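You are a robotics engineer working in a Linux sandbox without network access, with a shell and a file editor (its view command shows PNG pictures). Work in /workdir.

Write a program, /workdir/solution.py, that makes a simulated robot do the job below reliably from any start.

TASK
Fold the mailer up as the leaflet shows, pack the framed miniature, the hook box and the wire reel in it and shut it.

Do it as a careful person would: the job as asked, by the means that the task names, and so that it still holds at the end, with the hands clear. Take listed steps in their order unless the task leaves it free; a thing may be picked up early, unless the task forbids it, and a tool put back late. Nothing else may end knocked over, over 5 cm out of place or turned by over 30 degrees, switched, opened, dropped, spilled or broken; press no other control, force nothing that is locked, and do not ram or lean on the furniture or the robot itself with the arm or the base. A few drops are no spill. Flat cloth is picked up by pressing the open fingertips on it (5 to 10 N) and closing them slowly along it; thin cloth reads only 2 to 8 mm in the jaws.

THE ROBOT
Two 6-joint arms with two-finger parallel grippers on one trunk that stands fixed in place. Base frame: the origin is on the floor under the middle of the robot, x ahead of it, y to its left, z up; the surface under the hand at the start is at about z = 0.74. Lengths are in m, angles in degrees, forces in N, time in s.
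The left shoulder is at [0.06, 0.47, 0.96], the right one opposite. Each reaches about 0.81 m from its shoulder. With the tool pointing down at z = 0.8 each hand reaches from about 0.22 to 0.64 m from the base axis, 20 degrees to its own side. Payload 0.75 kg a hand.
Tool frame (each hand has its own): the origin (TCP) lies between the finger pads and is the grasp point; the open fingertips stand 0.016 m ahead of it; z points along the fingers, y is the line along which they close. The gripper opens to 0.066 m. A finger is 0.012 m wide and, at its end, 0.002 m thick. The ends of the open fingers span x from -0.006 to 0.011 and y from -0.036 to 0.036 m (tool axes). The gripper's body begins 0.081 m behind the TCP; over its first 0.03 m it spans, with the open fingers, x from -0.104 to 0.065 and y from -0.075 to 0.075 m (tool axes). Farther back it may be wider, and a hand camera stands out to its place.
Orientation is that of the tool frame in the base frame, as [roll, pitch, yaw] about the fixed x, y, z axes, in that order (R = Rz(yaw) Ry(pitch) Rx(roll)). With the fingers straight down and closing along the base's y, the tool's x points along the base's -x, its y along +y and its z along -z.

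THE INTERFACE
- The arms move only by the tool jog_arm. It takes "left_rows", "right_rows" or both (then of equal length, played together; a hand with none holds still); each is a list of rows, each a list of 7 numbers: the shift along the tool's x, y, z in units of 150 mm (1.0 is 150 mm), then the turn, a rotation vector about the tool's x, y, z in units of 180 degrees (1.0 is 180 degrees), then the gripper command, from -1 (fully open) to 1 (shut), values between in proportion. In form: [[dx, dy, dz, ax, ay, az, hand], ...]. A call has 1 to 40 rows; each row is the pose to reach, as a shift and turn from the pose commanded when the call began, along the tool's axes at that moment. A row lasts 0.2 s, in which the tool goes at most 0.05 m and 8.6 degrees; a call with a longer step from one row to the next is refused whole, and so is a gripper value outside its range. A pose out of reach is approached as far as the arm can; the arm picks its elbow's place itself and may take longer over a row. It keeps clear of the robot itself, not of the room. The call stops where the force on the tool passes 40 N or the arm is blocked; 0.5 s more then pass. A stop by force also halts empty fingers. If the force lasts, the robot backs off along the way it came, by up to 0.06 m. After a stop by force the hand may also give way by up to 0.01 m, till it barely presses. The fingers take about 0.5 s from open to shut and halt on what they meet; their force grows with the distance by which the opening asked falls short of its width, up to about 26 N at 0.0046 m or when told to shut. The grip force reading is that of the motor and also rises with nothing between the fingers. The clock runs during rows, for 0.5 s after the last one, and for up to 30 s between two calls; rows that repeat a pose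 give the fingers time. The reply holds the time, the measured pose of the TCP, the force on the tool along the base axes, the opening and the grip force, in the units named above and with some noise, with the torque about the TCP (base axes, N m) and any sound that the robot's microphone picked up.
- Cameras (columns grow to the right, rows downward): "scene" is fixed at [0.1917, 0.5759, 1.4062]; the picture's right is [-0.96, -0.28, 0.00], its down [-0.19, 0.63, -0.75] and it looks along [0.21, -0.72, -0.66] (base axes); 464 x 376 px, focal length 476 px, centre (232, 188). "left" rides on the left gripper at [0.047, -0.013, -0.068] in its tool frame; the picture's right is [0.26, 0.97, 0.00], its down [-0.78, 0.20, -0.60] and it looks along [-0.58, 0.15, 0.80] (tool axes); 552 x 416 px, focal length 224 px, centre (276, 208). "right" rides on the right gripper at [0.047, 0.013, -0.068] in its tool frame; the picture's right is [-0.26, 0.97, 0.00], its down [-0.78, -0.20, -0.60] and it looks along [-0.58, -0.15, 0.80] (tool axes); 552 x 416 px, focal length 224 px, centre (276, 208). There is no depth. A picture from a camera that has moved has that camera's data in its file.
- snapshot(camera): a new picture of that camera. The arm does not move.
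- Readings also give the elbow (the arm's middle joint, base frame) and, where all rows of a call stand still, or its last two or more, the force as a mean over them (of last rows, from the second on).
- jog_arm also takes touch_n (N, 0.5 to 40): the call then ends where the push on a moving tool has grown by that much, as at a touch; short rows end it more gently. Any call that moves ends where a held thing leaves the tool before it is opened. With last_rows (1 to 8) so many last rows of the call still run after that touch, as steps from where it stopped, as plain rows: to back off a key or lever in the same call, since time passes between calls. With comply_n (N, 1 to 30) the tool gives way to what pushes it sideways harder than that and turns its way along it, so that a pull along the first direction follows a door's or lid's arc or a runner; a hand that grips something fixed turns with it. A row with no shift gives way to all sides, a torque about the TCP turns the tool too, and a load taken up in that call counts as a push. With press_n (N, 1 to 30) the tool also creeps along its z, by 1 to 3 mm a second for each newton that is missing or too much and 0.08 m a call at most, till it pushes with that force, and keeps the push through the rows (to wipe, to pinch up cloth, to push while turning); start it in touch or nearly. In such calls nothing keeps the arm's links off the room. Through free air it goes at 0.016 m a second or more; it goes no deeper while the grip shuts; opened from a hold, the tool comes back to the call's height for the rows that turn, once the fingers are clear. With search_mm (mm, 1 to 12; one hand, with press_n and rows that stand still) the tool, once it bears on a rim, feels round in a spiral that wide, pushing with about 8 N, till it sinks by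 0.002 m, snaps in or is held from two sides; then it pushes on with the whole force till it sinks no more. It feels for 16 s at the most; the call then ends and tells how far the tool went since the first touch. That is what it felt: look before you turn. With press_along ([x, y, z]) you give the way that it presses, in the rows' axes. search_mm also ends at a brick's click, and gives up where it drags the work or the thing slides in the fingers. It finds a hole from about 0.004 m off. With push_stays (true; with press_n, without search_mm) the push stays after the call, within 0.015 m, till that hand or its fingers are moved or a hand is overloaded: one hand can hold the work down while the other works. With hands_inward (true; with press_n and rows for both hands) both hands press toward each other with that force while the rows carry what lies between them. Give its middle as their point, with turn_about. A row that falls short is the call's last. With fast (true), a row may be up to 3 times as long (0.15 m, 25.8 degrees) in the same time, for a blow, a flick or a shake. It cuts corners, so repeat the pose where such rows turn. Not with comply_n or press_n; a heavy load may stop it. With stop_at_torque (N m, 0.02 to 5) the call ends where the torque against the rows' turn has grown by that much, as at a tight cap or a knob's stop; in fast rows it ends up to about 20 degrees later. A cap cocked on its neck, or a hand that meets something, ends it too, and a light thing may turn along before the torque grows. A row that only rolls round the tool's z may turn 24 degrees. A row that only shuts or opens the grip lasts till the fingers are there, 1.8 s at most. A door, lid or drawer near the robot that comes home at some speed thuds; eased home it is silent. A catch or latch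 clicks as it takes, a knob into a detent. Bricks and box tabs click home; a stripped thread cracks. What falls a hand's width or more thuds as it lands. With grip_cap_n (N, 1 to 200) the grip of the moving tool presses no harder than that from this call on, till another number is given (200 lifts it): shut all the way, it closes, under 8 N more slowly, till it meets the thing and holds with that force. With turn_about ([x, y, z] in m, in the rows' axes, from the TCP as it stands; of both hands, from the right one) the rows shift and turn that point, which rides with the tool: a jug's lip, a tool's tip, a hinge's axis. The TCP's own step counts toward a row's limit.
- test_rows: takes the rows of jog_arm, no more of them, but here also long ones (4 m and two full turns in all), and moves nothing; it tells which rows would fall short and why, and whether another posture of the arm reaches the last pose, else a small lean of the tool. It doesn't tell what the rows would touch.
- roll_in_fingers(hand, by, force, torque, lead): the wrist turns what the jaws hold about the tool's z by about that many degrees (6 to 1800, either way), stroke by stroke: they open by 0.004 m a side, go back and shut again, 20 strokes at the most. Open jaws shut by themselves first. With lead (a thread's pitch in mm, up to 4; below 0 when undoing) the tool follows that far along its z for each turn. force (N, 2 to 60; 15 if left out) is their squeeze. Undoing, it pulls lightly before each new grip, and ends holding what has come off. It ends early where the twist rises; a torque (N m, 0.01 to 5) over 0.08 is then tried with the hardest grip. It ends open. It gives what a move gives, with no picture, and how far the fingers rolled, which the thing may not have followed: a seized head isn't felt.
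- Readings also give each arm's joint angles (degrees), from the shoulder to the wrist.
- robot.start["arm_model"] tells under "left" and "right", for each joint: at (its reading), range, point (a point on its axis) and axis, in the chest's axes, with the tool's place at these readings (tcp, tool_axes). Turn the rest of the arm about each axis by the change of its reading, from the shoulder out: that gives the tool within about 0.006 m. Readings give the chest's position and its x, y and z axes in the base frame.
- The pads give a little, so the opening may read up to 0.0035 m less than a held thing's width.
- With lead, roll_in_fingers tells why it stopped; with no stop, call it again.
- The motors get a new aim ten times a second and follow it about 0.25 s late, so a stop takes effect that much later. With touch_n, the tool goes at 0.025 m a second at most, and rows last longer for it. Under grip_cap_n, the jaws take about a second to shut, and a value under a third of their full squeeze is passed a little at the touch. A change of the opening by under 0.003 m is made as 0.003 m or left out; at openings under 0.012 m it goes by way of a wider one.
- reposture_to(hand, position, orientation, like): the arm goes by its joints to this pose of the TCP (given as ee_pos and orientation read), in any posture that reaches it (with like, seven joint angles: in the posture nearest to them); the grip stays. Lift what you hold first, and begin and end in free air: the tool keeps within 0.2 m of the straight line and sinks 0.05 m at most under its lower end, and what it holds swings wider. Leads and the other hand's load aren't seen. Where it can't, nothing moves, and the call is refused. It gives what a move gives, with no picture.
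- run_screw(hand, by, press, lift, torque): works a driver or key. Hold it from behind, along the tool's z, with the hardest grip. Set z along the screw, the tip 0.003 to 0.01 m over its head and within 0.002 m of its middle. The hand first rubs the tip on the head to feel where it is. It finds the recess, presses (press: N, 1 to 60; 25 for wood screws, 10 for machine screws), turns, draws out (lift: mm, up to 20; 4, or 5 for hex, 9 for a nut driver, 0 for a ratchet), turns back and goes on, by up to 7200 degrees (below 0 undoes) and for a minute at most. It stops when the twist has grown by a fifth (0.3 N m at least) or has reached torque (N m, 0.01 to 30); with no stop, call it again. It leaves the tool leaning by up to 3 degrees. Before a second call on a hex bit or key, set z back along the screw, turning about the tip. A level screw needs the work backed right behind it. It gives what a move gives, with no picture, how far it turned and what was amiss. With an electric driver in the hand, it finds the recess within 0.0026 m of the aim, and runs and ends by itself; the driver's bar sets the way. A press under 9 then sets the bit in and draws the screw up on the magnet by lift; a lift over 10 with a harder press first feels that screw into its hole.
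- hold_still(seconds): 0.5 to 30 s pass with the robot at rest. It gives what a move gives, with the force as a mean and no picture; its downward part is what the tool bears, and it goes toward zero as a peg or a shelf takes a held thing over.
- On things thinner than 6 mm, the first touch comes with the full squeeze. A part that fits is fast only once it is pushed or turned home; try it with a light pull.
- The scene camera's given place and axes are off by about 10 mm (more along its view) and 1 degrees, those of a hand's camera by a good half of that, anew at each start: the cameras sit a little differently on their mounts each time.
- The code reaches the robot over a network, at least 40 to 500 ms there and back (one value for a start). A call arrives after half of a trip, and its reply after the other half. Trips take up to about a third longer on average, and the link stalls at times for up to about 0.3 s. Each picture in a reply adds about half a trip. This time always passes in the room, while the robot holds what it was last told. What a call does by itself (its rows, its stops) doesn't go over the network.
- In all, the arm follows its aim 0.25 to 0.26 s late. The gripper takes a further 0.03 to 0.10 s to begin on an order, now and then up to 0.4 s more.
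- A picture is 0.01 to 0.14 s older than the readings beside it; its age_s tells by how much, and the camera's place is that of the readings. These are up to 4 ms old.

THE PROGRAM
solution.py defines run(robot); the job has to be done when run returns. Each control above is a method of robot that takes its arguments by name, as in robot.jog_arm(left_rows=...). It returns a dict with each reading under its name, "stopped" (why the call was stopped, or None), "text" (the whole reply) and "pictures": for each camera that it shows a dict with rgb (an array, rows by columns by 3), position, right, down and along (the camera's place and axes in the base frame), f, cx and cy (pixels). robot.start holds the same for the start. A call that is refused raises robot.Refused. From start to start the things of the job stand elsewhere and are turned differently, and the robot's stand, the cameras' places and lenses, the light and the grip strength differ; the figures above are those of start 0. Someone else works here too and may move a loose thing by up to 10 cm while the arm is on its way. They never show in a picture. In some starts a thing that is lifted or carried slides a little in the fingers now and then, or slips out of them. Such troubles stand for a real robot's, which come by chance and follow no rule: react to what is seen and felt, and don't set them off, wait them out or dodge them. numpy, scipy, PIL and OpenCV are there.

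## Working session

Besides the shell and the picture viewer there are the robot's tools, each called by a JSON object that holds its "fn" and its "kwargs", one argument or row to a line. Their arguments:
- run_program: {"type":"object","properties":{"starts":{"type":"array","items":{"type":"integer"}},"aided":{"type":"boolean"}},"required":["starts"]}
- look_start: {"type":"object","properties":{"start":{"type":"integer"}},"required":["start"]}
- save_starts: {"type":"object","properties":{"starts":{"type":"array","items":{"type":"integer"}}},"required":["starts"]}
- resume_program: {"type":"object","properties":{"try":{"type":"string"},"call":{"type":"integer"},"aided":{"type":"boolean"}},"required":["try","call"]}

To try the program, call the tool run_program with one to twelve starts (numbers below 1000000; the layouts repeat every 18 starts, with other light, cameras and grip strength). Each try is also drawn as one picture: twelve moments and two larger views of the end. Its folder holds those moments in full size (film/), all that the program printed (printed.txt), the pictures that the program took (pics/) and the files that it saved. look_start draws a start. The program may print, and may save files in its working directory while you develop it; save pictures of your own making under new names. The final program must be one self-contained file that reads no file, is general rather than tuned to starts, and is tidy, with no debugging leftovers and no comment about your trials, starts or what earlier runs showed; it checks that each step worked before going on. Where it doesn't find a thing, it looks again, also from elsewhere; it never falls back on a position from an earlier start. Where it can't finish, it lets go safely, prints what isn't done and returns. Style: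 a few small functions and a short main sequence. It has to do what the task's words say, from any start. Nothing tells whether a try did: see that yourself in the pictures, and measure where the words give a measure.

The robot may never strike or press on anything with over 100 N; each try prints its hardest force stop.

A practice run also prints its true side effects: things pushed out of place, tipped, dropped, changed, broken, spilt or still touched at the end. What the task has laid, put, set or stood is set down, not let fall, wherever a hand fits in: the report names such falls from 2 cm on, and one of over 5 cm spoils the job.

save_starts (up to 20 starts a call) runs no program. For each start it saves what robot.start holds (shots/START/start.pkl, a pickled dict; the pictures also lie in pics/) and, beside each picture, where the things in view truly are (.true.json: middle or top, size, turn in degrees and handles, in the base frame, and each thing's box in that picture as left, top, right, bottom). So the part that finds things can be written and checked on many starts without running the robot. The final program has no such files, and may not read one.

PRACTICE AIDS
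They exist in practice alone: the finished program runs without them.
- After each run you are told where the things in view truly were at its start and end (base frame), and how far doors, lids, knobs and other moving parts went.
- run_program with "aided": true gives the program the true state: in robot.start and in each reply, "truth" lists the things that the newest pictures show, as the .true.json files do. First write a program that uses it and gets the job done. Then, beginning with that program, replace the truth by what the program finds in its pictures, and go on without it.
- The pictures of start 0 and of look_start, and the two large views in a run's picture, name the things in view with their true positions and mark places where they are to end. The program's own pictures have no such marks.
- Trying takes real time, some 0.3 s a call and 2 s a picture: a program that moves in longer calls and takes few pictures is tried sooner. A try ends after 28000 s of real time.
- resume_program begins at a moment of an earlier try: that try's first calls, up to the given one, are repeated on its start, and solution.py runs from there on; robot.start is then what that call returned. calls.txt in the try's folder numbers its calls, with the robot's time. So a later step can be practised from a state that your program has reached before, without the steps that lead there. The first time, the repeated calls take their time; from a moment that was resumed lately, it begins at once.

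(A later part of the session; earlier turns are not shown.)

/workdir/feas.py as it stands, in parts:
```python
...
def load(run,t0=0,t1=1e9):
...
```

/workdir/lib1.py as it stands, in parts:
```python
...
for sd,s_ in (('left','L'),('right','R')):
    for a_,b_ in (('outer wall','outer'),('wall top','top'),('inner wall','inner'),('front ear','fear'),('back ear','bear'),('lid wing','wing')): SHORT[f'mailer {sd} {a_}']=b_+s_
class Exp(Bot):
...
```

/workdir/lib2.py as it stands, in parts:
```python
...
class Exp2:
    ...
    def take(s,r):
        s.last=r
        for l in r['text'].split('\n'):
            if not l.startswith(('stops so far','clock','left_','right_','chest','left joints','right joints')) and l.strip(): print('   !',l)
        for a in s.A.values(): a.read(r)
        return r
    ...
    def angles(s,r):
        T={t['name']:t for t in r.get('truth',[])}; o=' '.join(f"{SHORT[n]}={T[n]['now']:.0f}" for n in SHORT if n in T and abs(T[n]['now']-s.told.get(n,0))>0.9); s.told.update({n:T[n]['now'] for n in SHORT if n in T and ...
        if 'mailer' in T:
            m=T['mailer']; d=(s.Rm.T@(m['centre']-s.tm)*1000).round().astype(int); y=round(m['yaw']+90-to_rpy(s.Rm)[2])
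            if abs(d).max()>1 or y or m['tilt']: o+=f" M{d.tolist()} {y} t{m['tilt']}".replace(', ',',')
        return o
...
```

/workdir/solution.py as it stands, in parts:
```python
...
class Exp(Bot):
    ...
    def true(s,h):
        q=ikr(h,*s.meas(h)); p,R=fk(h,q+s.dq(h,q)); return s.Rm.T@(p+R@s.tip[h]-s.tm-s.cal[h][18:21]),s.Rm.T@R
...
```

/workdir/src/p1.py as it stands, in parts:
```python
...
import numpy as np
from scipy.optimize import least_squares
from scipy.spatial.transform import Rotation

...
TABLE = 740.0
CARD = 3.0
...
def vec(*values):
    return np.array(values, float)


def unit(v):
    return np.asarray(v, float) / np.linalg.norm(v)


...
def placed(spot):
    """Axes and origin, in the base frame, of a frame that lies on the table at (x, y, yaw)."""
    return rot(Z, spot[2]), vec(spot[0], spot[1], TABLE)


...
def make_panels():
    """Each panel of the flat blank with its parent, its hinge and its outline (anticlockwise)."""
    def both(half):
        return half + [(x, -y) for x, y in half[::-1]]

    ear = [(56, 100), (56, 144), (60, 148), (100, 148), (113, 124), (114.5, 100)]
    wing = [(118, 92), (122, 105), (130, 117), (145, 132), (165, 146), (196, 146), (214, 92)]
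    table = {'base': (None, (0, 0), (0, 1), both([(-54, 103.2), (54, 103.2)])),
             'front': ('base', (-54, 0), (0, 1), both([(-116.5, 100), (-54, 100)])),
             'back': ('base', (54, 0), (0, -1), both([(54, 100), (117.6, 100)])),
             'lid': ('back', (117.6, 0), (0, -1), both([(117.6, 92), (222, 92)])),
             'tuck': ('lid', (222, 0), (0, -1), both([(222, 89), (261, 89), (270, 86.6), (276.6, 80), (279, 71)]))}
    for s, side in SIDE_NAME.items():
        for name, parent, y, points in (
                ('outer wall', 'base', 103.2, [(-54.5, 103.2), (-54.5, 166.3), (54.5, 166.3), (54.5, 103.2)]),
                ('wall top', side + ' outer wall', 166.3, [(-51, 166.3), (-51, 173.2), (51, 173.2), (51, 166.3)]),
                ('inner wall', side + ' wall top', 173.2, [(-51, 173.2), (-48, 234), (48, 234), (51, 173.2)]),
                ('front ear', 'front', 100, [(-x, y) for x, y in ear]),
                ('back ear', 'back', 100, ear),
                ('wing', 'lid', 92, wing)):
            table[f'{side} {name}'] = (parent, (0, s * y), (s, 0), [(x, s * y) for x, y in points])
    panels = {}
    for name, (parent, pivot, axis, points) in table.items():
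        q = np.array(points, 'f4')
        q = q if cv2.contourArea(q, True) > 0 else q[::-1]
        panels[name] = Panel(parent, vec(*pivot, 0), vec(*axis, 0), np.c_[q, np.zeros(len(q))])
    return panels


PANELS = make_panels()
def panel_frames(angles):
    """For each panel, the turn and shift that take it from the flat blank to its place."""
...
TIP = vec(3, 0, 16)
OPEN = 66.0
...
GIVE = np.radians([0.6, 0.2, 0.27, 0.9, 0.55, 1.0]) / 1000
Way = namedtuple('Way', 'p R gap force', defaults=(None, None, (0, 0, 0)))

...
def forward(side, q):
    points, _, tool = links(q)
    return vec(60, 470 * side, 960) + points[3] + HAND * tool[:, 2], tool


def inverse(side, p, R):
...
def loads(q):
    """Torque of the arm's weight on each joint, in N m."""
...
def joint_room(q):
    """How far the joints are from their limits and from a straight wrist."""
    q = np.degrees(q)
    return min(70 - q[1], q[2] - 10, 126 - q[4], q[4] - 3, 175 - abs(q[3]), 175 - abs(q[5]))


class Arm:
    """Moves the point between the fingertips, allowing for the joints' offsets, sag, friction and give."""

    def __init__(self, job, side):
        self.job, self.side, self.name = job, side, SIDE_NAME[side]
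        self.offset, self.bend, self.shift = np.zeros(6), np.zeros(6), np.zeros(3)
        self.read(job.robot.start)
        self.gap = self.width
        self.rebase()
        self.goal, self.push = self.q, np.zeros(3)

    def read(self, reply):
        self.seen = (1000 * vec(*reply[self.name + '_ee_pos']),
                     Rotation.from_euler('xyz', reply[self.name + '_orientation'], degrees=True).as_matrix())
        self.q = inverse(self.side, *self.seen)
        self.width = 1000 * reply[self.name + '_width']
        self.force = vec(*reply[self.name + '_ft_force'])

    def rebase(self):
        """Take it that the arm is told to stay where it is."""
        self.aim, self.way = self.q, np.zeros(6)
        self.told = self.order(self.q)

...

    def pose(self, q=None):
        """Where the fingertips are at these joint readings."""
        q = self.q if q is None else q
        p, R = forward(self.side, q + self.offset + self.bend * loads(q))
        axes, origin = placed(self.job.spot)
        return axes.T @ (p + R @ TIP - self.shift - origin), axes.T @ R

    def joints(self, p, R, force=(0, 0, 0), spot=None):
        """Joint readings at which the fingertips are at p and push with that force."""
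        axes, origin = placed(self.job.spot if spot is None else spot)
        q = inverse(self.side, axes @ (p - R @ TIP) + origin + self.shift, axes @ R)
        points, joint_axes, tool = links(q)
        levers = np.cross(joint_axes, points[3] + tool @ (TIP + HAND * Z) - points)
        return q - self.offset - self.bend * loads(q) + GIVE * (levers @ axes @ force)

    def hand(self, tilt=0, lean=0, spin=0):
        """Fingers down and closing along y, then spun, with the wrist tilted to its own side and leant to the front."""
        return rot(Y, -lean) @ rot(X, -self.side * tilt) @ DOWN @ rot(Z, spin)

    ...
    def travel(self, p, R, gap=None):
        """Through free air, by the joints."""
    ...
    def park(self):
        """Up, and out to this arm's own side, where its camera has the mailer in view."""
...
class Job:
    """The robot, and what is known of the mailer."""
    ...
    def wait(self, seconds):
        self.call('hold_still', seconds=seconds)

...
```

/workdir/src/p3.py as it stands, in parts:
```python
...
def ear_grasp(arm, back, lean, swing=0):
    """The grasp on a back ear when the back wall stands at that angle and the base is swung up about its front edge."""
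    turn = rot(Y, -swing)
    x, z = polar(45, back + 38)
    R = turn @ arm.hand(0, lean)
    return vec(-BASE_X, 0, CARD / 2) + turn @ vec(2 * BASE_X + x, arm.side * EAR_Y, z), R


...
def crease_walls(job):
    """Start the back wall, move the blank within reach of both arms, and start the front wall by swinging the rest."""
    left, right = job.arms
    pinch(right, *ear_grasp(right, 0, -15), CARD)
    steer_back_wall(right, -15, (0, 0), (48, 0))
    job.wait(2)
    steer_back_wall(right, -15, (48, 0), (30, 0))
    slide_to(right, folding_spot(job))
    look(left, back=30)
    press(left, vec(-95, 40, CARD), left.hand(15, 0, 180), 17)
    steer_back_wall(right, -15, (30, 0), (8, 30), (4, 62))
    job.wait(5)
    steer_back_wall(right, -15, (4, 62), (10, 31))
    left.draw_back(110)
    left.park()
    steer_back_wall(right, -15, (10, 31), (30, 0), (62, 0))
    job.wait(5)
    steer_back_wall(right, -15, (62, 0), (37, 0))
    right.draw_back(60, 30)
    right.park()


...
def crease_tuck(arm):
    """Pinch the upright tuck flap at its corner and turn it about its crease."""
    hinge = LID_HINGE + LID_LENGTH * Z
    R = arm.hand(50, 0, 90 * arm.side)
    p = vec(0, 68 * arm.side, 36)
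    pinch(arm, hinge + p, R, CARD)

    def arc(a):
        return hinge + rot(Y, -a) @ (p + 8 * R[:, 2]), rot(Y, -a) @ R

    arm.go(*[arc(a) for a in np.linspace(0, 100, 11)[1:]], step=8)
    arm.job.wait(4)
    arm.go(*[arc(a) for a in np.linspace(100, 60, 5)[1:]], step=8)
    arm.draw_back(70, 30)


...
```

View /workdir/v/a.png

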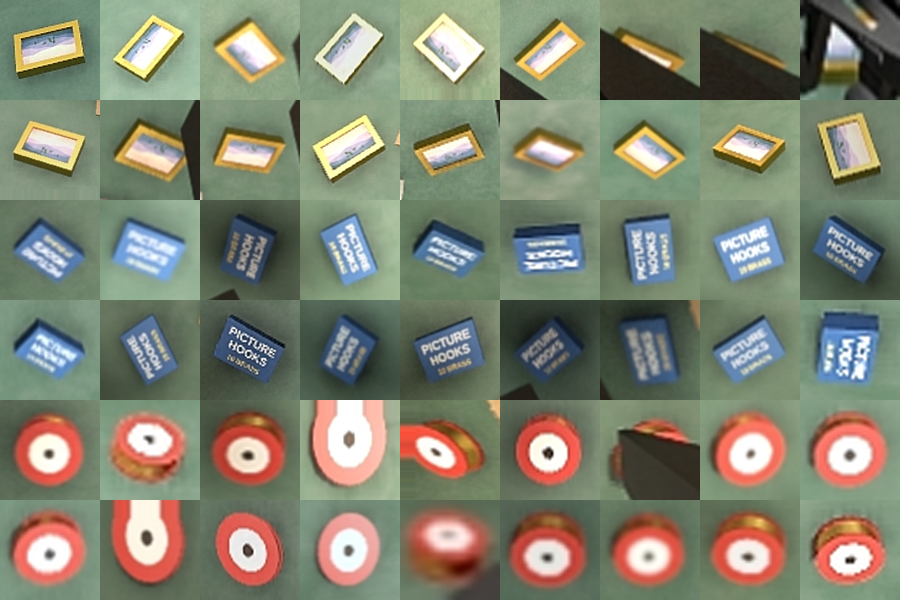

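View /workdir/v/b.png

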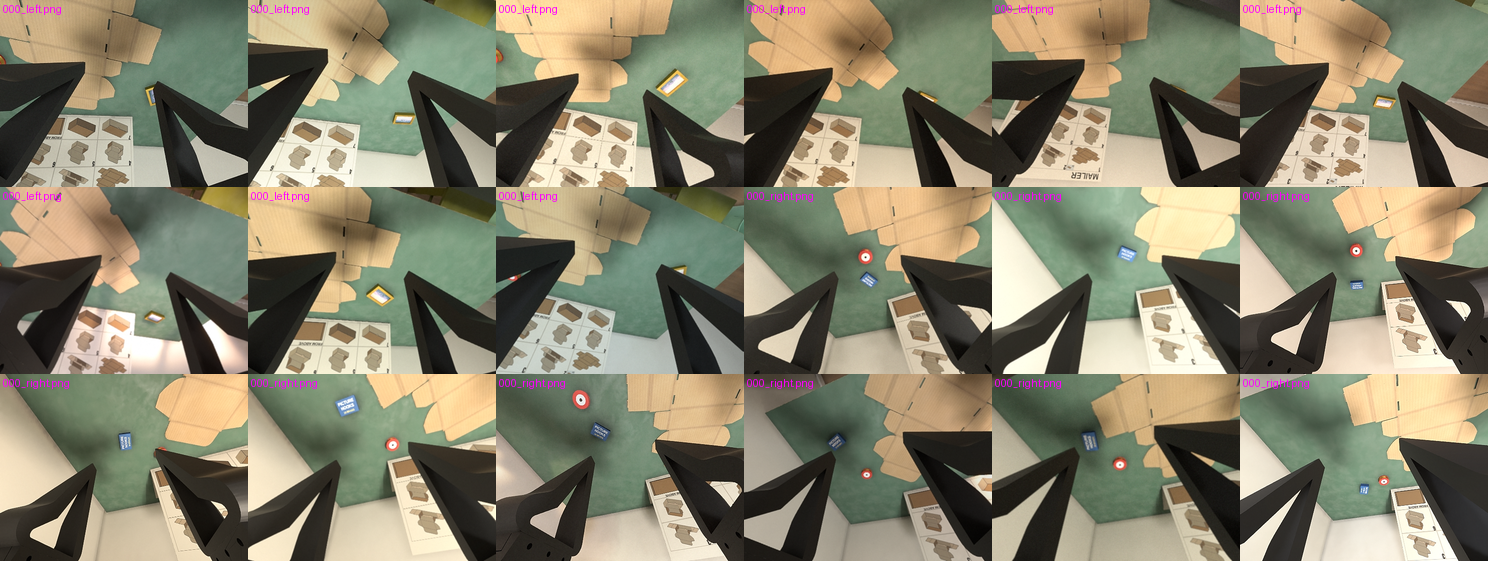

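```bash
cd /workdir; python3 - <<'E'
s=open('src/p1.py').read()
s=s.replace("from scipy.optimize import least_squares\n","")
s=s.replace("""        self.offset, self.bend, self.shift = np.zeros(6), np.zeros(6), np.zeros(3)
        self.read(job.robot.start)
        self.gap = self.width
        self.rebase()
        self.goal, self.push = self.q, np.zeros(3)
""","""        self.read(job.robot.start)
        (p, R), (eye, axes) = self.seen, camera_pose(job.robot.start['pictures'][self.name])
        self.mount = R.T @ (eye - p), R.T @ axes
        self.calibrate(0 * ARM_SPREAD)
        self.rebase()
        self.goal, self.gap, self.push = self.q, OPEN, np.zeros(3)

    def calibrate(self, values):
        offset, bend, self.shift, lens_shift, lens_turn, self.blur = np.split(values, [6, 12, 15, 18, 21])
        self.offset, self.bend = np.radians([offset, bend])
        self.lens = self.mount[0] + lens_shift, cv2.Rodrigues(np.radians(lens_turn))[0] @ self.mount[1]
""")
s=s.replace("""    def pose(self, q=None):
        \"\"\"Where the fingertips are at these joint readings.\"\"\"
        q = self.q if q is None else q
        p, R = forward(self.side, q + self.offset + self.bend * loads(q))
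        axes, origin = placed(self.job.spot)
        return axes.T @ (p + R @ TIP - self.shift - origin), axes.T @ R
""","""    def pose(self, q=None):
        \"\"\"Where the fingertips are at these joint readings.\"\"\"
        q = self.q if q is None else q
        p, R = forward(self.side, q + self.offset + self.bend * loads(q))
        axes, origin = placed(self.job.spot)
        return axes.T @ (p + R @ TIP - self.shift - origin), axes.T @ R
""")
s=s.replace("""Way = namedtuple(""","""# How much is unknown: joint offsets, bend for each N m, shoulder shift, camera shift and turn, edge blur.
ARM_SPREAD = np.r_[0.7, 1, 1, 3, 3, 3, [0.6] * 6, [0.5] * 3, [6] * 3, [0.6] * 3, 0.5]
Way = namedtuple(""")
s=s.replace("""class Arm:""","""def camera_pose(picture):
    axes = np.c_[picture['right'], picture['down'], picture['along']]
    return 1000 * vec(*picture['position']), Rotation.from_matrix(axes).as_matrix()


class Arm:""")
open('src/p1.py','w').write(s)
E
cat > src/p2.py <<'E'


# ---------------------------------------------------------------- seeing

def rim(outline):
    """Points about 5 mm apart on an anticlockwise outline, and the outward normal at each."""
    points, normals = [], []
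    for a, b in zip(outline, np.roll(outline, -1, 0)):
        n = max(1, round(np.linalg.norm(b - a) / 5))
        points += [a + (b - a) * (i + 0.5) / n for i in range(n)]
        normals += [np.cross(unit(b - a), Z)] * n
    return np.array(points), np.array(normals)


RIMS = {name: rim(panel.outline) for name, panel in PANELS.items()}


def slab(spot, points, normals, thickness, R, t):
    """A flat piece in the base frame: its rim points, their normals, and the way from them to one face."""
    axes, origin = placed(spot)
    R = axes @ R
    return np.array([points @ R.T + axes @ t + origin, normals @ R.T, 0 * points + thickness / 2 * R[:, 2]])


def mailer_slabs(spot, angles):
    return [slab(spot, *RIMS[name], CARD, *frame) for name, frame in panel_frames(angles).items()]


class View:
    """A picture from a hand camera."""

    def __init__(self, arm, picture):
        self.arm, self.f, self.middle = arm, picture['f'], vec(picture['cx'], picture['cy']) - 0.5
        eye, axes = camera_pose(picture)
        R = axes @ arm.mount[1].T
        self.q = inverse(arm.side, eye - R @ arm.mount[0], R)
        self.loads, self.rgb = loads(self.q), picture['rgb'].astype('f4')
        self.place()

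    def place(self):
        """Work out where the camera was, by the arm's present calibration."""
        arm = self.arm
        p, R = forward(arm.side, self.q + arm.offset + arm.bend * self.loads)
        self.eye, self.axes = p - arm.shift + R @ arm.lens[0], R @ arm.lens[1]

    def depth(self, points):
        return (points - self.eye) @ self.axes[:, 2]

    def project(self, points):
        local = (points - self.eye) @ self.axes
        return local[:, :2] / np.maximum(local[:, 2:], 1) * self.f + self.middle

    def on_plane(self, pixels, height):
        rays = np.c_[(pixels - self.middle) / self.f, np.ones(len(pixels))] @ self.axes.T
        return self.eye + rays * (TABLE + height - self.eye[2]) / np.minimum(rays[:, 2:], -0.05)

    def silhouette(self, slabs, shrink=1):
        mask = np.zeros(np.array(self.rgb.shape[:2]) // shrink, 'u1')
        for points, _, half in slabs:
            corners = np.vstack([points + half, points - half])
            pixels = self.project(corners[self.depth(corners) > 15])
            if len(pixels) > 2:
                cv2.fillConvexPoly(mask, cv2.convexHull(np.int32(((pixels + 0.5) / shrink - 0.5) * 16)), 1, shift=4)
        return mask

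    def tints(self):
        """Each colour's share in each pixel, and where the picture is too dark to tell."""
        soft = cv2.GaussianBlur(self.rgb, (0, 0), 1)
        total = soft.sum(2) + 10
        return *np.moveaxis(soft, 2, 0) / total, total < 0.36 * np.percentile(total, 70)

    def card_votes(self):
        """At half size: above zero where card is seen, below where something lies behind it, zero on the robot."""
        red, green, blue, dark = self.tints()
        warmth = 2 * red - green - blue
        limit = 0.55 * np.median(np.r_[warmth[(warmth > 0.08) & ~dark], 0.2])
        votes = np.select([dark, warmth > limit, green - red > 0.015], [0, 1, -1], -0.5).astype('f4')
        return cv2.resize(votes, None, fx=0.5, fy=0.5, interpolation=cv2.INTER_AREA)

    def find_edges(self, slabs, reach, step_test):
        """Pair the slabs' visible outline with edges in the picture: rim index, face, pixel and normal of each pair."""
        points, normals, half = np.concatenate(slabs, 1)
        pixels = self.project(points)
        along = self.project(points + np.cross(normals, half) / np.linalg.norm(half, axis=1)[:, None]) - pixels
        across = along[:, ::-1] * [1, -1] / (np.linalg.norm(along, axis=1)[:, None] + 1e-9)
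        out, face = (np.sign(np.sum((self.project(points + d) - pixels) * across, 1))[:, None] for d in (normals, half))
        across, face = across * out, face * out
        pixels, mask = self.project(points + face * half), self.silhouette(slabs)
        inside = (self.depth(points) > 30) & np.all((pixels > 6) & (pixels < np.array(mask.shape[::-1]) - 7), 1)
        index = np.flatnonzero(inside)
        for offset in (2, 5):
            index = index[mask[tuple(np.int32(pixels[index] + offset * across[index] + 0.5).T[::-1])] == 0]
        if not len(index):
            return index, face[index], pixels[index], across[index]
        pixels, across, steps = pixels[index], across[index], np.arange(-reach - 3, reach + 3.1, 0.5)
        lines = [(pixels + k * across[:, ::-1] * [1, -1])[:, None] + steps[:, None] * across[:, None] for k in (-1, 0, 1)]
        profile = sum(cv2.remap(self.rgb, line.astype('f4'), None, cv2.INTER_LINEAR, borderMode=cv2.BORDER_REPLICATE)
                      for line in lines) / 3
        signal, fits = step_test(profile)
        drop = sum(signal[:, 6 - k:-6 - k] - signal[:, 6 + k:k - 6] for k in (1, 2, 3)) / 3
        before, at, after = drop[:, :-2], drop[:, 1:-1], drop[:, 2:]
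        merit = np.where(fits[:, 1:-1] & (at >= before) & (at > after) & (at > 5), at / (1 + (steps[7:-7] / reach) ** 2), 0)
        best = np.arange(len(index)), merit.argmax(1)
        shift = steps[7:-7][best[1]] + (before - after)[best] / 4 / np.minimum((before + after - 2 * at)[best], -1e-6)
        good = merit[best] > 0
        return index[good], face[index[good]], (pixels + shift[:, None] * across)[good], across[good]


def card_step(profile):
    """Card is warmer in colour than the table and the leaflet, and these are not as dark as the fingers."""
    signal, total = profile @ vec(1, -0.6, -0.4), profile.sum(2) + 10
    warmth = signal / total
    inner, outer = np.s_[:, :-12], np.s_[:, 12:]
    return signal, (warmth[inner] - warmth[outer] > 0.045) & (warmth[inner] > 0.03) & (total[outer] > 0.3 * total[inner])


def fit(views, shape, start, spread, reaches, step_test=card_step, extra=lambda: []):
    """Adjust the values that shape() turns into slabs till their outline lies on the pictures' edges.

    Gives the values and the number of rim points that then lie on an edge.
    """
    def misfit(values):
        points, _, half = np.concatenate(shape(values), 1)
        return np.concatenate([np.sum((view.project(points[i] + face * half[i]) - pixels) * across, 1) + view.arm.blur
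                               for view, (i, face, pixels, across) in zip(views, pairs)] + [extra()])

    values = start
    for reach in reaches:
        slabs = shape(values)
        pairs = [view.find_edges(slabs, reach, step_test) for view in views]
        miss = left = misfit(values)
        slope = np.array([(misfit(values + nudge / 100) - miss) * 100 for nudge in np.diag(spread)])
        for scale in reach * vec(1, 0.5, 0.3, 0.2, 0.2, 0.2):
            weighed = slope / (1 + (left / scale) ** 2)
            change = -np.linalg.solve(weighed @ slope.T + np.eye(len(start)), weighed @ miss + (values - start) / spread)
            left = miss + change @ slope
        values = values + change * spread
    return values, np.sum(abs(misfit(values)) < 1)


def climb(score, values, steps, scales):
    """Pattern search for the highest score; gives the score and the values."""
    best = score(values)
    for scale in scales:
        moved = True
        while moved:
            moved = False
            for move in scale * np.vstack([np.diag(steps), -np.diag(steps)]):
                trial = score(values + move)
                if trial > best:
                    best, values, moved = trial, values + move, True
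    return best, values


def snap(arm):
    arm.job.wait(0.5)
    return View(arm, arm.job.robot.snapshot(camera=arm.name)['pictures'][arm.name])


def search_mailer(view, spot, angles):
    """Roughly where the mailer is, even if far from that spot."""
    votes = view.card_votes()

    def score(spot):
        return np.sum(votes * view.silhouette(mailer_slabs(spot, angles), 2))

    return max((climb(score, spot + turn * Z, vec(4, 4, 1.5), (8, 4, 2, 1)) for turn in (0, -30, 30)), key=lambda r: r[0])


# ---------------------------------------------------------------- calibration

FINGERTIP_CORNERS = np.array([[8, -33, 16], [-2.2, -33, 16], [8, 33, 16], [-2.2, 33, 16]])


def fingertip_pixels(arm, view):
    local = (FINGERTIP_CORNERS - arm.lens[0]) @ arm.lens[1]
    return local[:, :2] / local[:, 2:] * view.f + view.middle


def calibration_poses(arm, count=14):
    """Varied poses, like those of the work, from which the camera sees the flat blank."""
    random, poses, (axes, origin) = np.random.default_rng(1), [], placed(arm.job.spot)
    for _ in range(4000):
        spin = np.linspace(-50, 130, count)[len(poses)] + random.uniform(-25, 25)
        R = arm.hand(random.uniform(0, 50), random.uniform(-15, 35), spin * arm.side)
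        sight = R @ vec(-0.3, 0.05 * arm.side, 0.95)
        target = vec(30, 30 * arm.side, 0) + random.normal(0, 25, 3) * [1, 1, 0]
        p = target - sight * random.uniform(160, 300) + R @ (TIP - arm.lens[0])
        q, forwards = arm.joints(p, R), [(axes @ (p - d * R[:, 2]) + origin)[0] for d in (0, 135)]
        if sight[2] < -0.55 and p[2] > 60 and p[0] < 130 and min(forwards) > 260 and joint_room(q) > 8 and abs(q[3]) < 2.1:
            poses.append((p, R))
            if len(poses) == count:
                break
    return poses
E
cat > build.sh <<'E'
#!/bin/bash
cat src/p1.py src/p2.py src/p3.py src/p4.py "$@" > solution.py
E
chmod +x build.sh; touch src/p4.py
cat > off.py <<'E'
"""offline helpers"""
import glob,json,pickle,sys,time
for f in ('p1','p2','p3','p4'): exec(compile(open(f'/workdir/src/{f}.py').read(),f,'exec'))
np.set_printoptions(precision=1,suppress=True,linewidth=170)
class Still:
    Refused=KeyError
    def __init__(s,start): s.start=start
    def reposture_to(s,**k): raise KeyError
def shot(n):
    st=pickle.load(open(f'/workdir/shots/{n}/start.pkl','rb')); T={}
    for f in glob.glob(f'/workdir/shots/{n}/pics/*.true.json'):
        for t in json.load(open(f))['things']: T[t['name']]=t
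    return Job(Still(st)),T
def tspot(t,add=0): return vec(t['centre'][0]*1000,t['centre'][1]*1000,t['yaw']+add)
def overlay(view,slabs,pairs=None,sc=1):
    im=cv2.resize(view.rgb.astype('u1')[...,::-1],None,fx=sc,fy=sc,interpolation=cv2.INTER_CUBIC)
    for p,_,h in slabs:
        for u in view.project(p[view.depth(p)>15]): cv2.circle(im,tuple(np.int32((u+.5)*sc).tolist()),0 if sc<2 else 1,(255,0,0),-1)
    if pairs is not None:
        for u in pairs[2]: cv2.circle(im,tuple(np.int32((u+.5)*sc).tolist()),1,(0,0,255),-1)
    return im
def sheet(ims,cols,fn='v/a.png',sc=1):
    ims=[cv2.resize(i,None,fx=sc,fy=sc,interpolation=cv2.INTER_AREA) for i in ims]; ims+=[ims[0]*0]*(-len(ims)%cols)
    cv2.imwrite(fn,np.vstack([np.hstack(ims[i:i+cols]) for i in range(0,len(ims),cols)]))
def label(im,t): cv2.putText(im,str(t),(4,22),0,0.7,(255,0,255),2); return im
E
cat > t4.py <<'E'
exec(open('off.py').read())
ims=[]
for n in range(18):
    job,T=shot(n); t=time.time(); o=[]
    for arm in job.arms:
        v=View(arm,job.robot.start['pictures'][arm.name]); sc,sp=search_mailer(v,job.spot,{}); o+=[int(sc),sp-tspot(T['mailer'],90)]
        if arm.side>0: ims.append(cv2.cvtColor(np.uint8(127+127*v.card_votes()),cv2.COLOR_GRAY2BGR))
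    job.spot=tspot(T['mailer'],90)
    print(n,*o,round(time.time()-t,1),[len(calibration_poses(a)) for a in job.arms],v.f,v.rgb.shape,job.left.mount[0],job.left.seen[0],job.right.seen[0])
sheet(ims,6,sc=0.9)
E
python3 t4.py
```

```text
0 12690 [  7.  -19.    2.5] 10831 [ 11. -15.   1.] 0.5 [14, 14] 223.9 (416, 552, 3) [ 47.  -13.  -67.3] [350.8  29.9 983.8] [ 408.7 -274.5  989.6]
1 11569 [-13.  -4.  -1.] 7346 [ 7. 32. -1.] 0.5 [14, 14] 223.9 (416, 552, 3) [ 48.6 -12.8 -67.4] [351.3  28.  973.8] [ 454.7 -333.1 1021.3]
2 11890 [-18.  -29.   -2.5] 8775 [-26.  -9.   8.] 0.4 [14, 14] 223.9 (416, 552, 3) [ 48.2 -12.8 -67.5] [ 348.7   54.8 1029.6] [ 384.1 -230.   981.8]
3 9874 [-13.   5.   0.] 6289 [-21.  29.   0.] 0.4 [14, 14] 223.9 (416, 552, 3) [ 47.4 -13.3 -67. ] [ 288.6    5.1 1063.3] [ 323.4 -415.9 1036.2]
4 9455 [ 1. 30.  7.] 8509 [ 1.  14.   2.5] 0.4 [14, 14] 223.9 (416, 552, 3) [ 48.  -12.8 -67.5] [ 286.5   35.2 1038.4] [ 349.4 -344.9  973.3]
5 13731 [17.  -5.   2.5] 9419 [17.  -5.  -0.5] 0.5 [14, 14] 223.9 (416, 552, 3) [ 47.1 -13.2 -67.2] [348.9  48.1 972.2] [ 386.2 -236.  1031.4]
6 12681 [7.  3.  2.5] 6274 [ 3.  -9.  -0.5] 0.4 [14, 14] 223.9 (416, 552, 3) [ 48.1 -12.2 -67.2] [348.4  53.9 989.1] [ 453.8 -378.5 1006.7]
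7 11547 [-15.    6.    0.5] 6601 [  1. -26.  -1.] 0.4 [14, 14] 223.9 (416, 552, 3) [ 47.5 -12.1 -67.3] [ 286.3   41.9 1036.9] [ 432.7 -359.3 1018.8]
8 16721 [9. 7. 3.] 9408 [-7.  3.  9.] 0.4 [14, 14] 223.9 (416, 552, 3) [ 48.1 -12.2 -67.6] [352.5   2.8 968.3] [ 381.4 -284.  1019.5]
9 10952 [-1.  6.  0.] 8733 [-33.  26.  12.] 0.4 [14, 14] 223.9 (416, 552, 3) [ 48.2 -13.3 -67.3] [ 350.4   43.3 1029.7] [ 335.8 -299.6 1049.8]
10 9506 [-25.  -4.   1.] 6642 [23. 52. -8.] 0.4 [14, 14] 223.9 (416, 552, 3) [ 47.9 -12.9 -67.5] [ 346.    70.9 1034.1] [ 443.8 -320.9 1017.5]
11 12485 [-10.  -6.   1.] 8025 [ 18. -18.  -2.] 0.5 [14, 14] 223.9 (416, 552, 3) [ 48.3 -12.9 -67.6] [ 331.7  122.6 1009.2] [ 396.6 -239.  1019.9]
12 12671 [-18.  -24.    3.5] 4512 [-34.   12.    9.5] 0.5 [14, 14] 223.9 (416, 552, 3) [ 48.1 -12.2 -67.6] [ 337.6  102.8 1023.2] [ 416.2 -288.3 1012.3]
13 8242 [-11.   12.   -0.5] 10516 [-7.  8.  1.] 0.5 [14, 14] 223.9 (416, 552, 3) [ 48.1 -12.1 -67.2] [ 281.3   66.4 1068.2] [ 398.3 -276.8  985.9]
14 11133 [-2.  31.  -1.5] 9752 [-10.  11.   6.] 0.4 [14, 14] 223.9 (416, 552, 3) [ 48.2 -13.1 -67.2] [351.7  28.8 979.8] [ 364.7 -306.6 1021.5]
15 13515 [  3. -19.   0.] 9923 [-25.  -3.   3.] 0.5 [14, 14] 223.9 (416, 552, 3) [ 46.8 -12.8 -67.5] [287.3 -12.8 941.6] [ 334.8 -331.6  976.6]
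16 11098 [-1. 23. -1.] 8942 [-5.  -9.   3.5] 0.5 [14, 14] 223.9 (416, 552, 3) [ 47.3 -11.7 -67.4] [ 348.7   56.7 1031. ] [ 440.7 -298.3  985.1]
17 10076 [-18.   0.  -4.] 10186 [-6. -4. -1.] 0.5 [14, 14] 223.9 (416, 552, 3) [ 46.8 -12.8 -67.5] [ 351.2   35.6 1026. ] [ 363.3 -322.1 1017. ]
```

View /workdir/v/a.png

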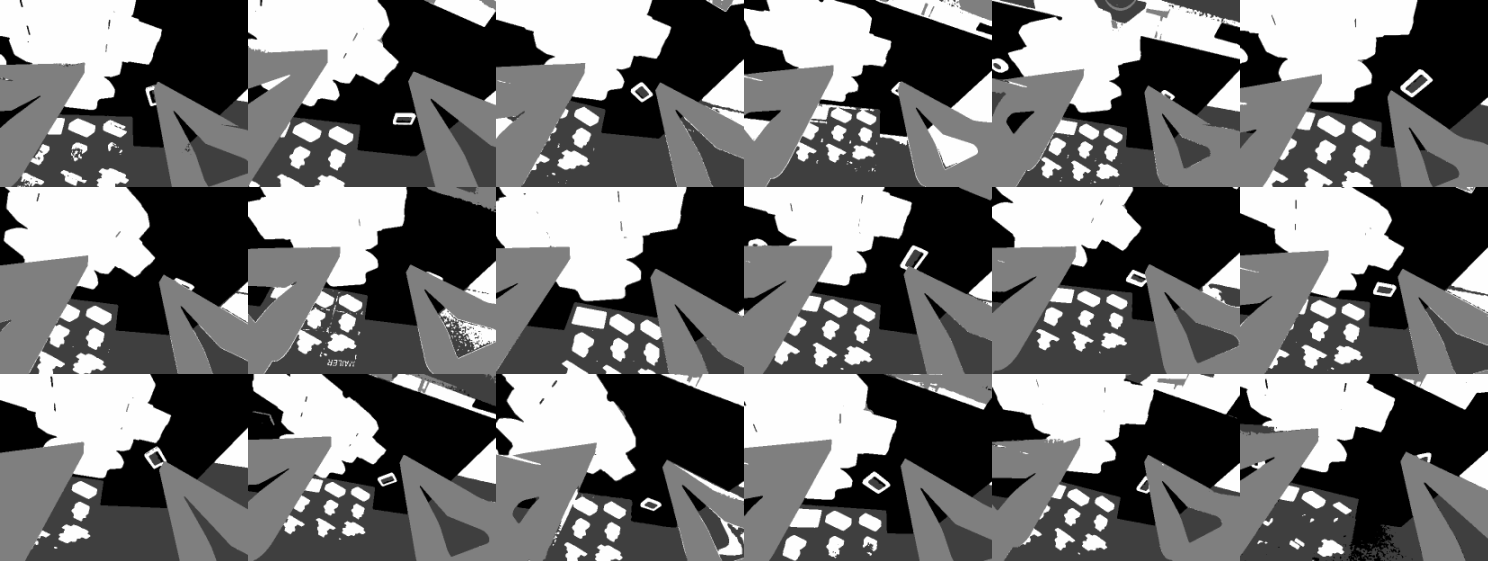

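```bash
cd /workdir; cat >> src/p2.py <<'E'


def overview(arm):
    """Pictures of this arm's side of the table; the hand ends well clear of the mailer."""
    axes, origin = placed(arm.job.spot)
    for x, y, lean, spin in ((500, 250, 5, 0), (480, 300, 0, -70), (330, 330, 0, 0), (400, 400, 0, 20)):
        arm.travel(axes.T @ (vec(x, y * arm.side, TABLE + 210) - origin), axes.T @ arm.hand(10, lean, spin * arm.side), OPEN)
        yield snap(arm)
E
cat > src/dev.py <<'E'


# ================================================================ development harness
import pickle, sys, time, traceback, base64
np.set_printoptions(precision=1, suppress=True, linewidth=200)
def short(n):
    if not n.startswith('mailer '): return None
    n = n[7:].replace('lid wing', 'wing')
    return {'front wall': 'front', 'back wall': 'back', 'tuck flap': 'tuck'}.get(n, n)
def tiny(n): return n if ' ' not in n else n[0].upper() + {'outer wall': 'o', 'wall top': 't', 'inner wall': 'i', 'front ear': 'fe', 'back ear': 'be', 'wing': 'w'}[n.split(' ', 1)[1]]
def ints(v): return ','.join(str(int(round(x))) for x in v)
class Spy:
    def __init__(s, robot):
        s.r, s.start, s.Refused = robot, robot.start, robot.Refused
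        s.n, s.job, s.angles, s.told, s.spots, s.toldspots, s.shots, s.clock = 0, None, {}, {}, {}, {}, [], robot.start['clock']
        s.log = open('log.txt', 'w', buffering=1); s.note(robot.start)
    def note(s, r):
        s.clock = r.get('clock', s.clock)
        for t in r.get('truth', []):
            if short(t['name']): s.angles[short(t['name'])] = t['now']
            else: s.spots[t['name']] = vec(t['centre'][0] * 1000, t['centre'][1] * 1000, t['yaw'] + 90 * (t['name'] == 'mailer'), t['centre'][2] * 1000 - TABLE, t.get('tilt', 0))
    def changes(s):
        o = []
        for n, a in s.angles.items():
            if abs(a - s.told.get(n, 0)) > 1.5: o.append(f'{tiny(n)}={a:.0f}'); s.told[n] = a
        for n, p in s.spots.items():
            if abs(p - s.toldspots.get(n, 0 * p)).max() > 1.5:
                s.toldspots[n] = p
                if s.job: axes, origin = placed(s.job.spot); p = np.r_[(axes.T @ (vec(p[0], p[1], 0) - origin))[:2], p[2] - s.job.spot[2], p[3:]]
                o.append(f'{n[0].upper()}[{ints(p)}]')
        return ' '.join(o)
    def __getattr__(s, name):
        def call(**kw):
            f, who = sys._getframe(1), []
            while f:
                if f.f_code.co_name not in ('call', 'play', 'run', '<genexpr>', '<listcomp>', '<lambda>', 'stage') and f.f_globals is globals(): who.append(f.f_code.co_name)
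                f = f.f_back
            who = '/'.join(who[:3][::-1])
            try: r = getattr(s.r, name)(**kw)
            except s.Refused as e:
                s.n += 1; s.log.write(f'{s.n} {who} REFUSED {e}\n'); raise
            s.n += 1; s.note(r); o = ''
            if name == 'snapshot':
                c = kw['camera']
                s.shots.append(dict(n=s.n, cam=c, who=who, pic={k: v for k, v in r['pictures'][c].items() if k != 'rgb'}, angles=dict(s.angles), spots=dict(s.spots), seen=[t['name'] for t in r.get('truth', [])],
                                    belief=(s.job.spot.copy(), dict(s.job.angles), dict(s.job.things))))
                pickle.dump(s.shots, open('shots.pkl', 'wb'))
            elif s.job:
                for a in s.job.arms:
                    if a.name + '_rows' in kw or (name == 'hold_still' and kw['seconds'] > 0.6 and a.gap < 60):
                        a.read(r); o += f' {a.name[0].upper()}[{ints(a.pose()[0])}] e[{ints(a.lag())}] F[{ints(placed(s.job.spot)[0].T @ a.force)}] w{a.width:.0f}'
                        if joint_room(a.q) < 2: o += f' Q[{ints(np.degrees(a.q))}]'
                o += ''.join(' !' + l[:150] for l in r['text'].split('\n') if l.strip() and not l.startswith(('stops so far', 'clock', 'left_', 'right_', 'chest', 'left joints', 'right joints')))
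            c = s.changes()
            if not (name == 'hold_still' and not o and not c): s.log.write(f'{s.n} t{s.clock:.0f} {who}{o} {c}\n')
            return r
        return call
def say(job, *a):
    t = ' '.join(map(str, a)); job.robot.log.write('# ' + t + '\n')
E
cat > x1.py <<'E'
def run(robot):
    spy = Spy(robot); job = spy.job = Job(spy); left, right = job.arms
    pickle.dump(robot.start, open('start.pkl', 'wb'))
    job.spot = search_mailer(View(left, robot.start['pictures']['left']), job.spot, {})[1]
    list(overview(right))
    for arm in job.arms:
        for p, R in calibration_poses(arm):
            arm.travel(p, R); snap(arm)
        if arm is left: list(overview(left))
    right.park(); left.park()
    snap(left); snap(right)
E
./build.sh src/dev.py x1.py
```

```text
(no output)
```

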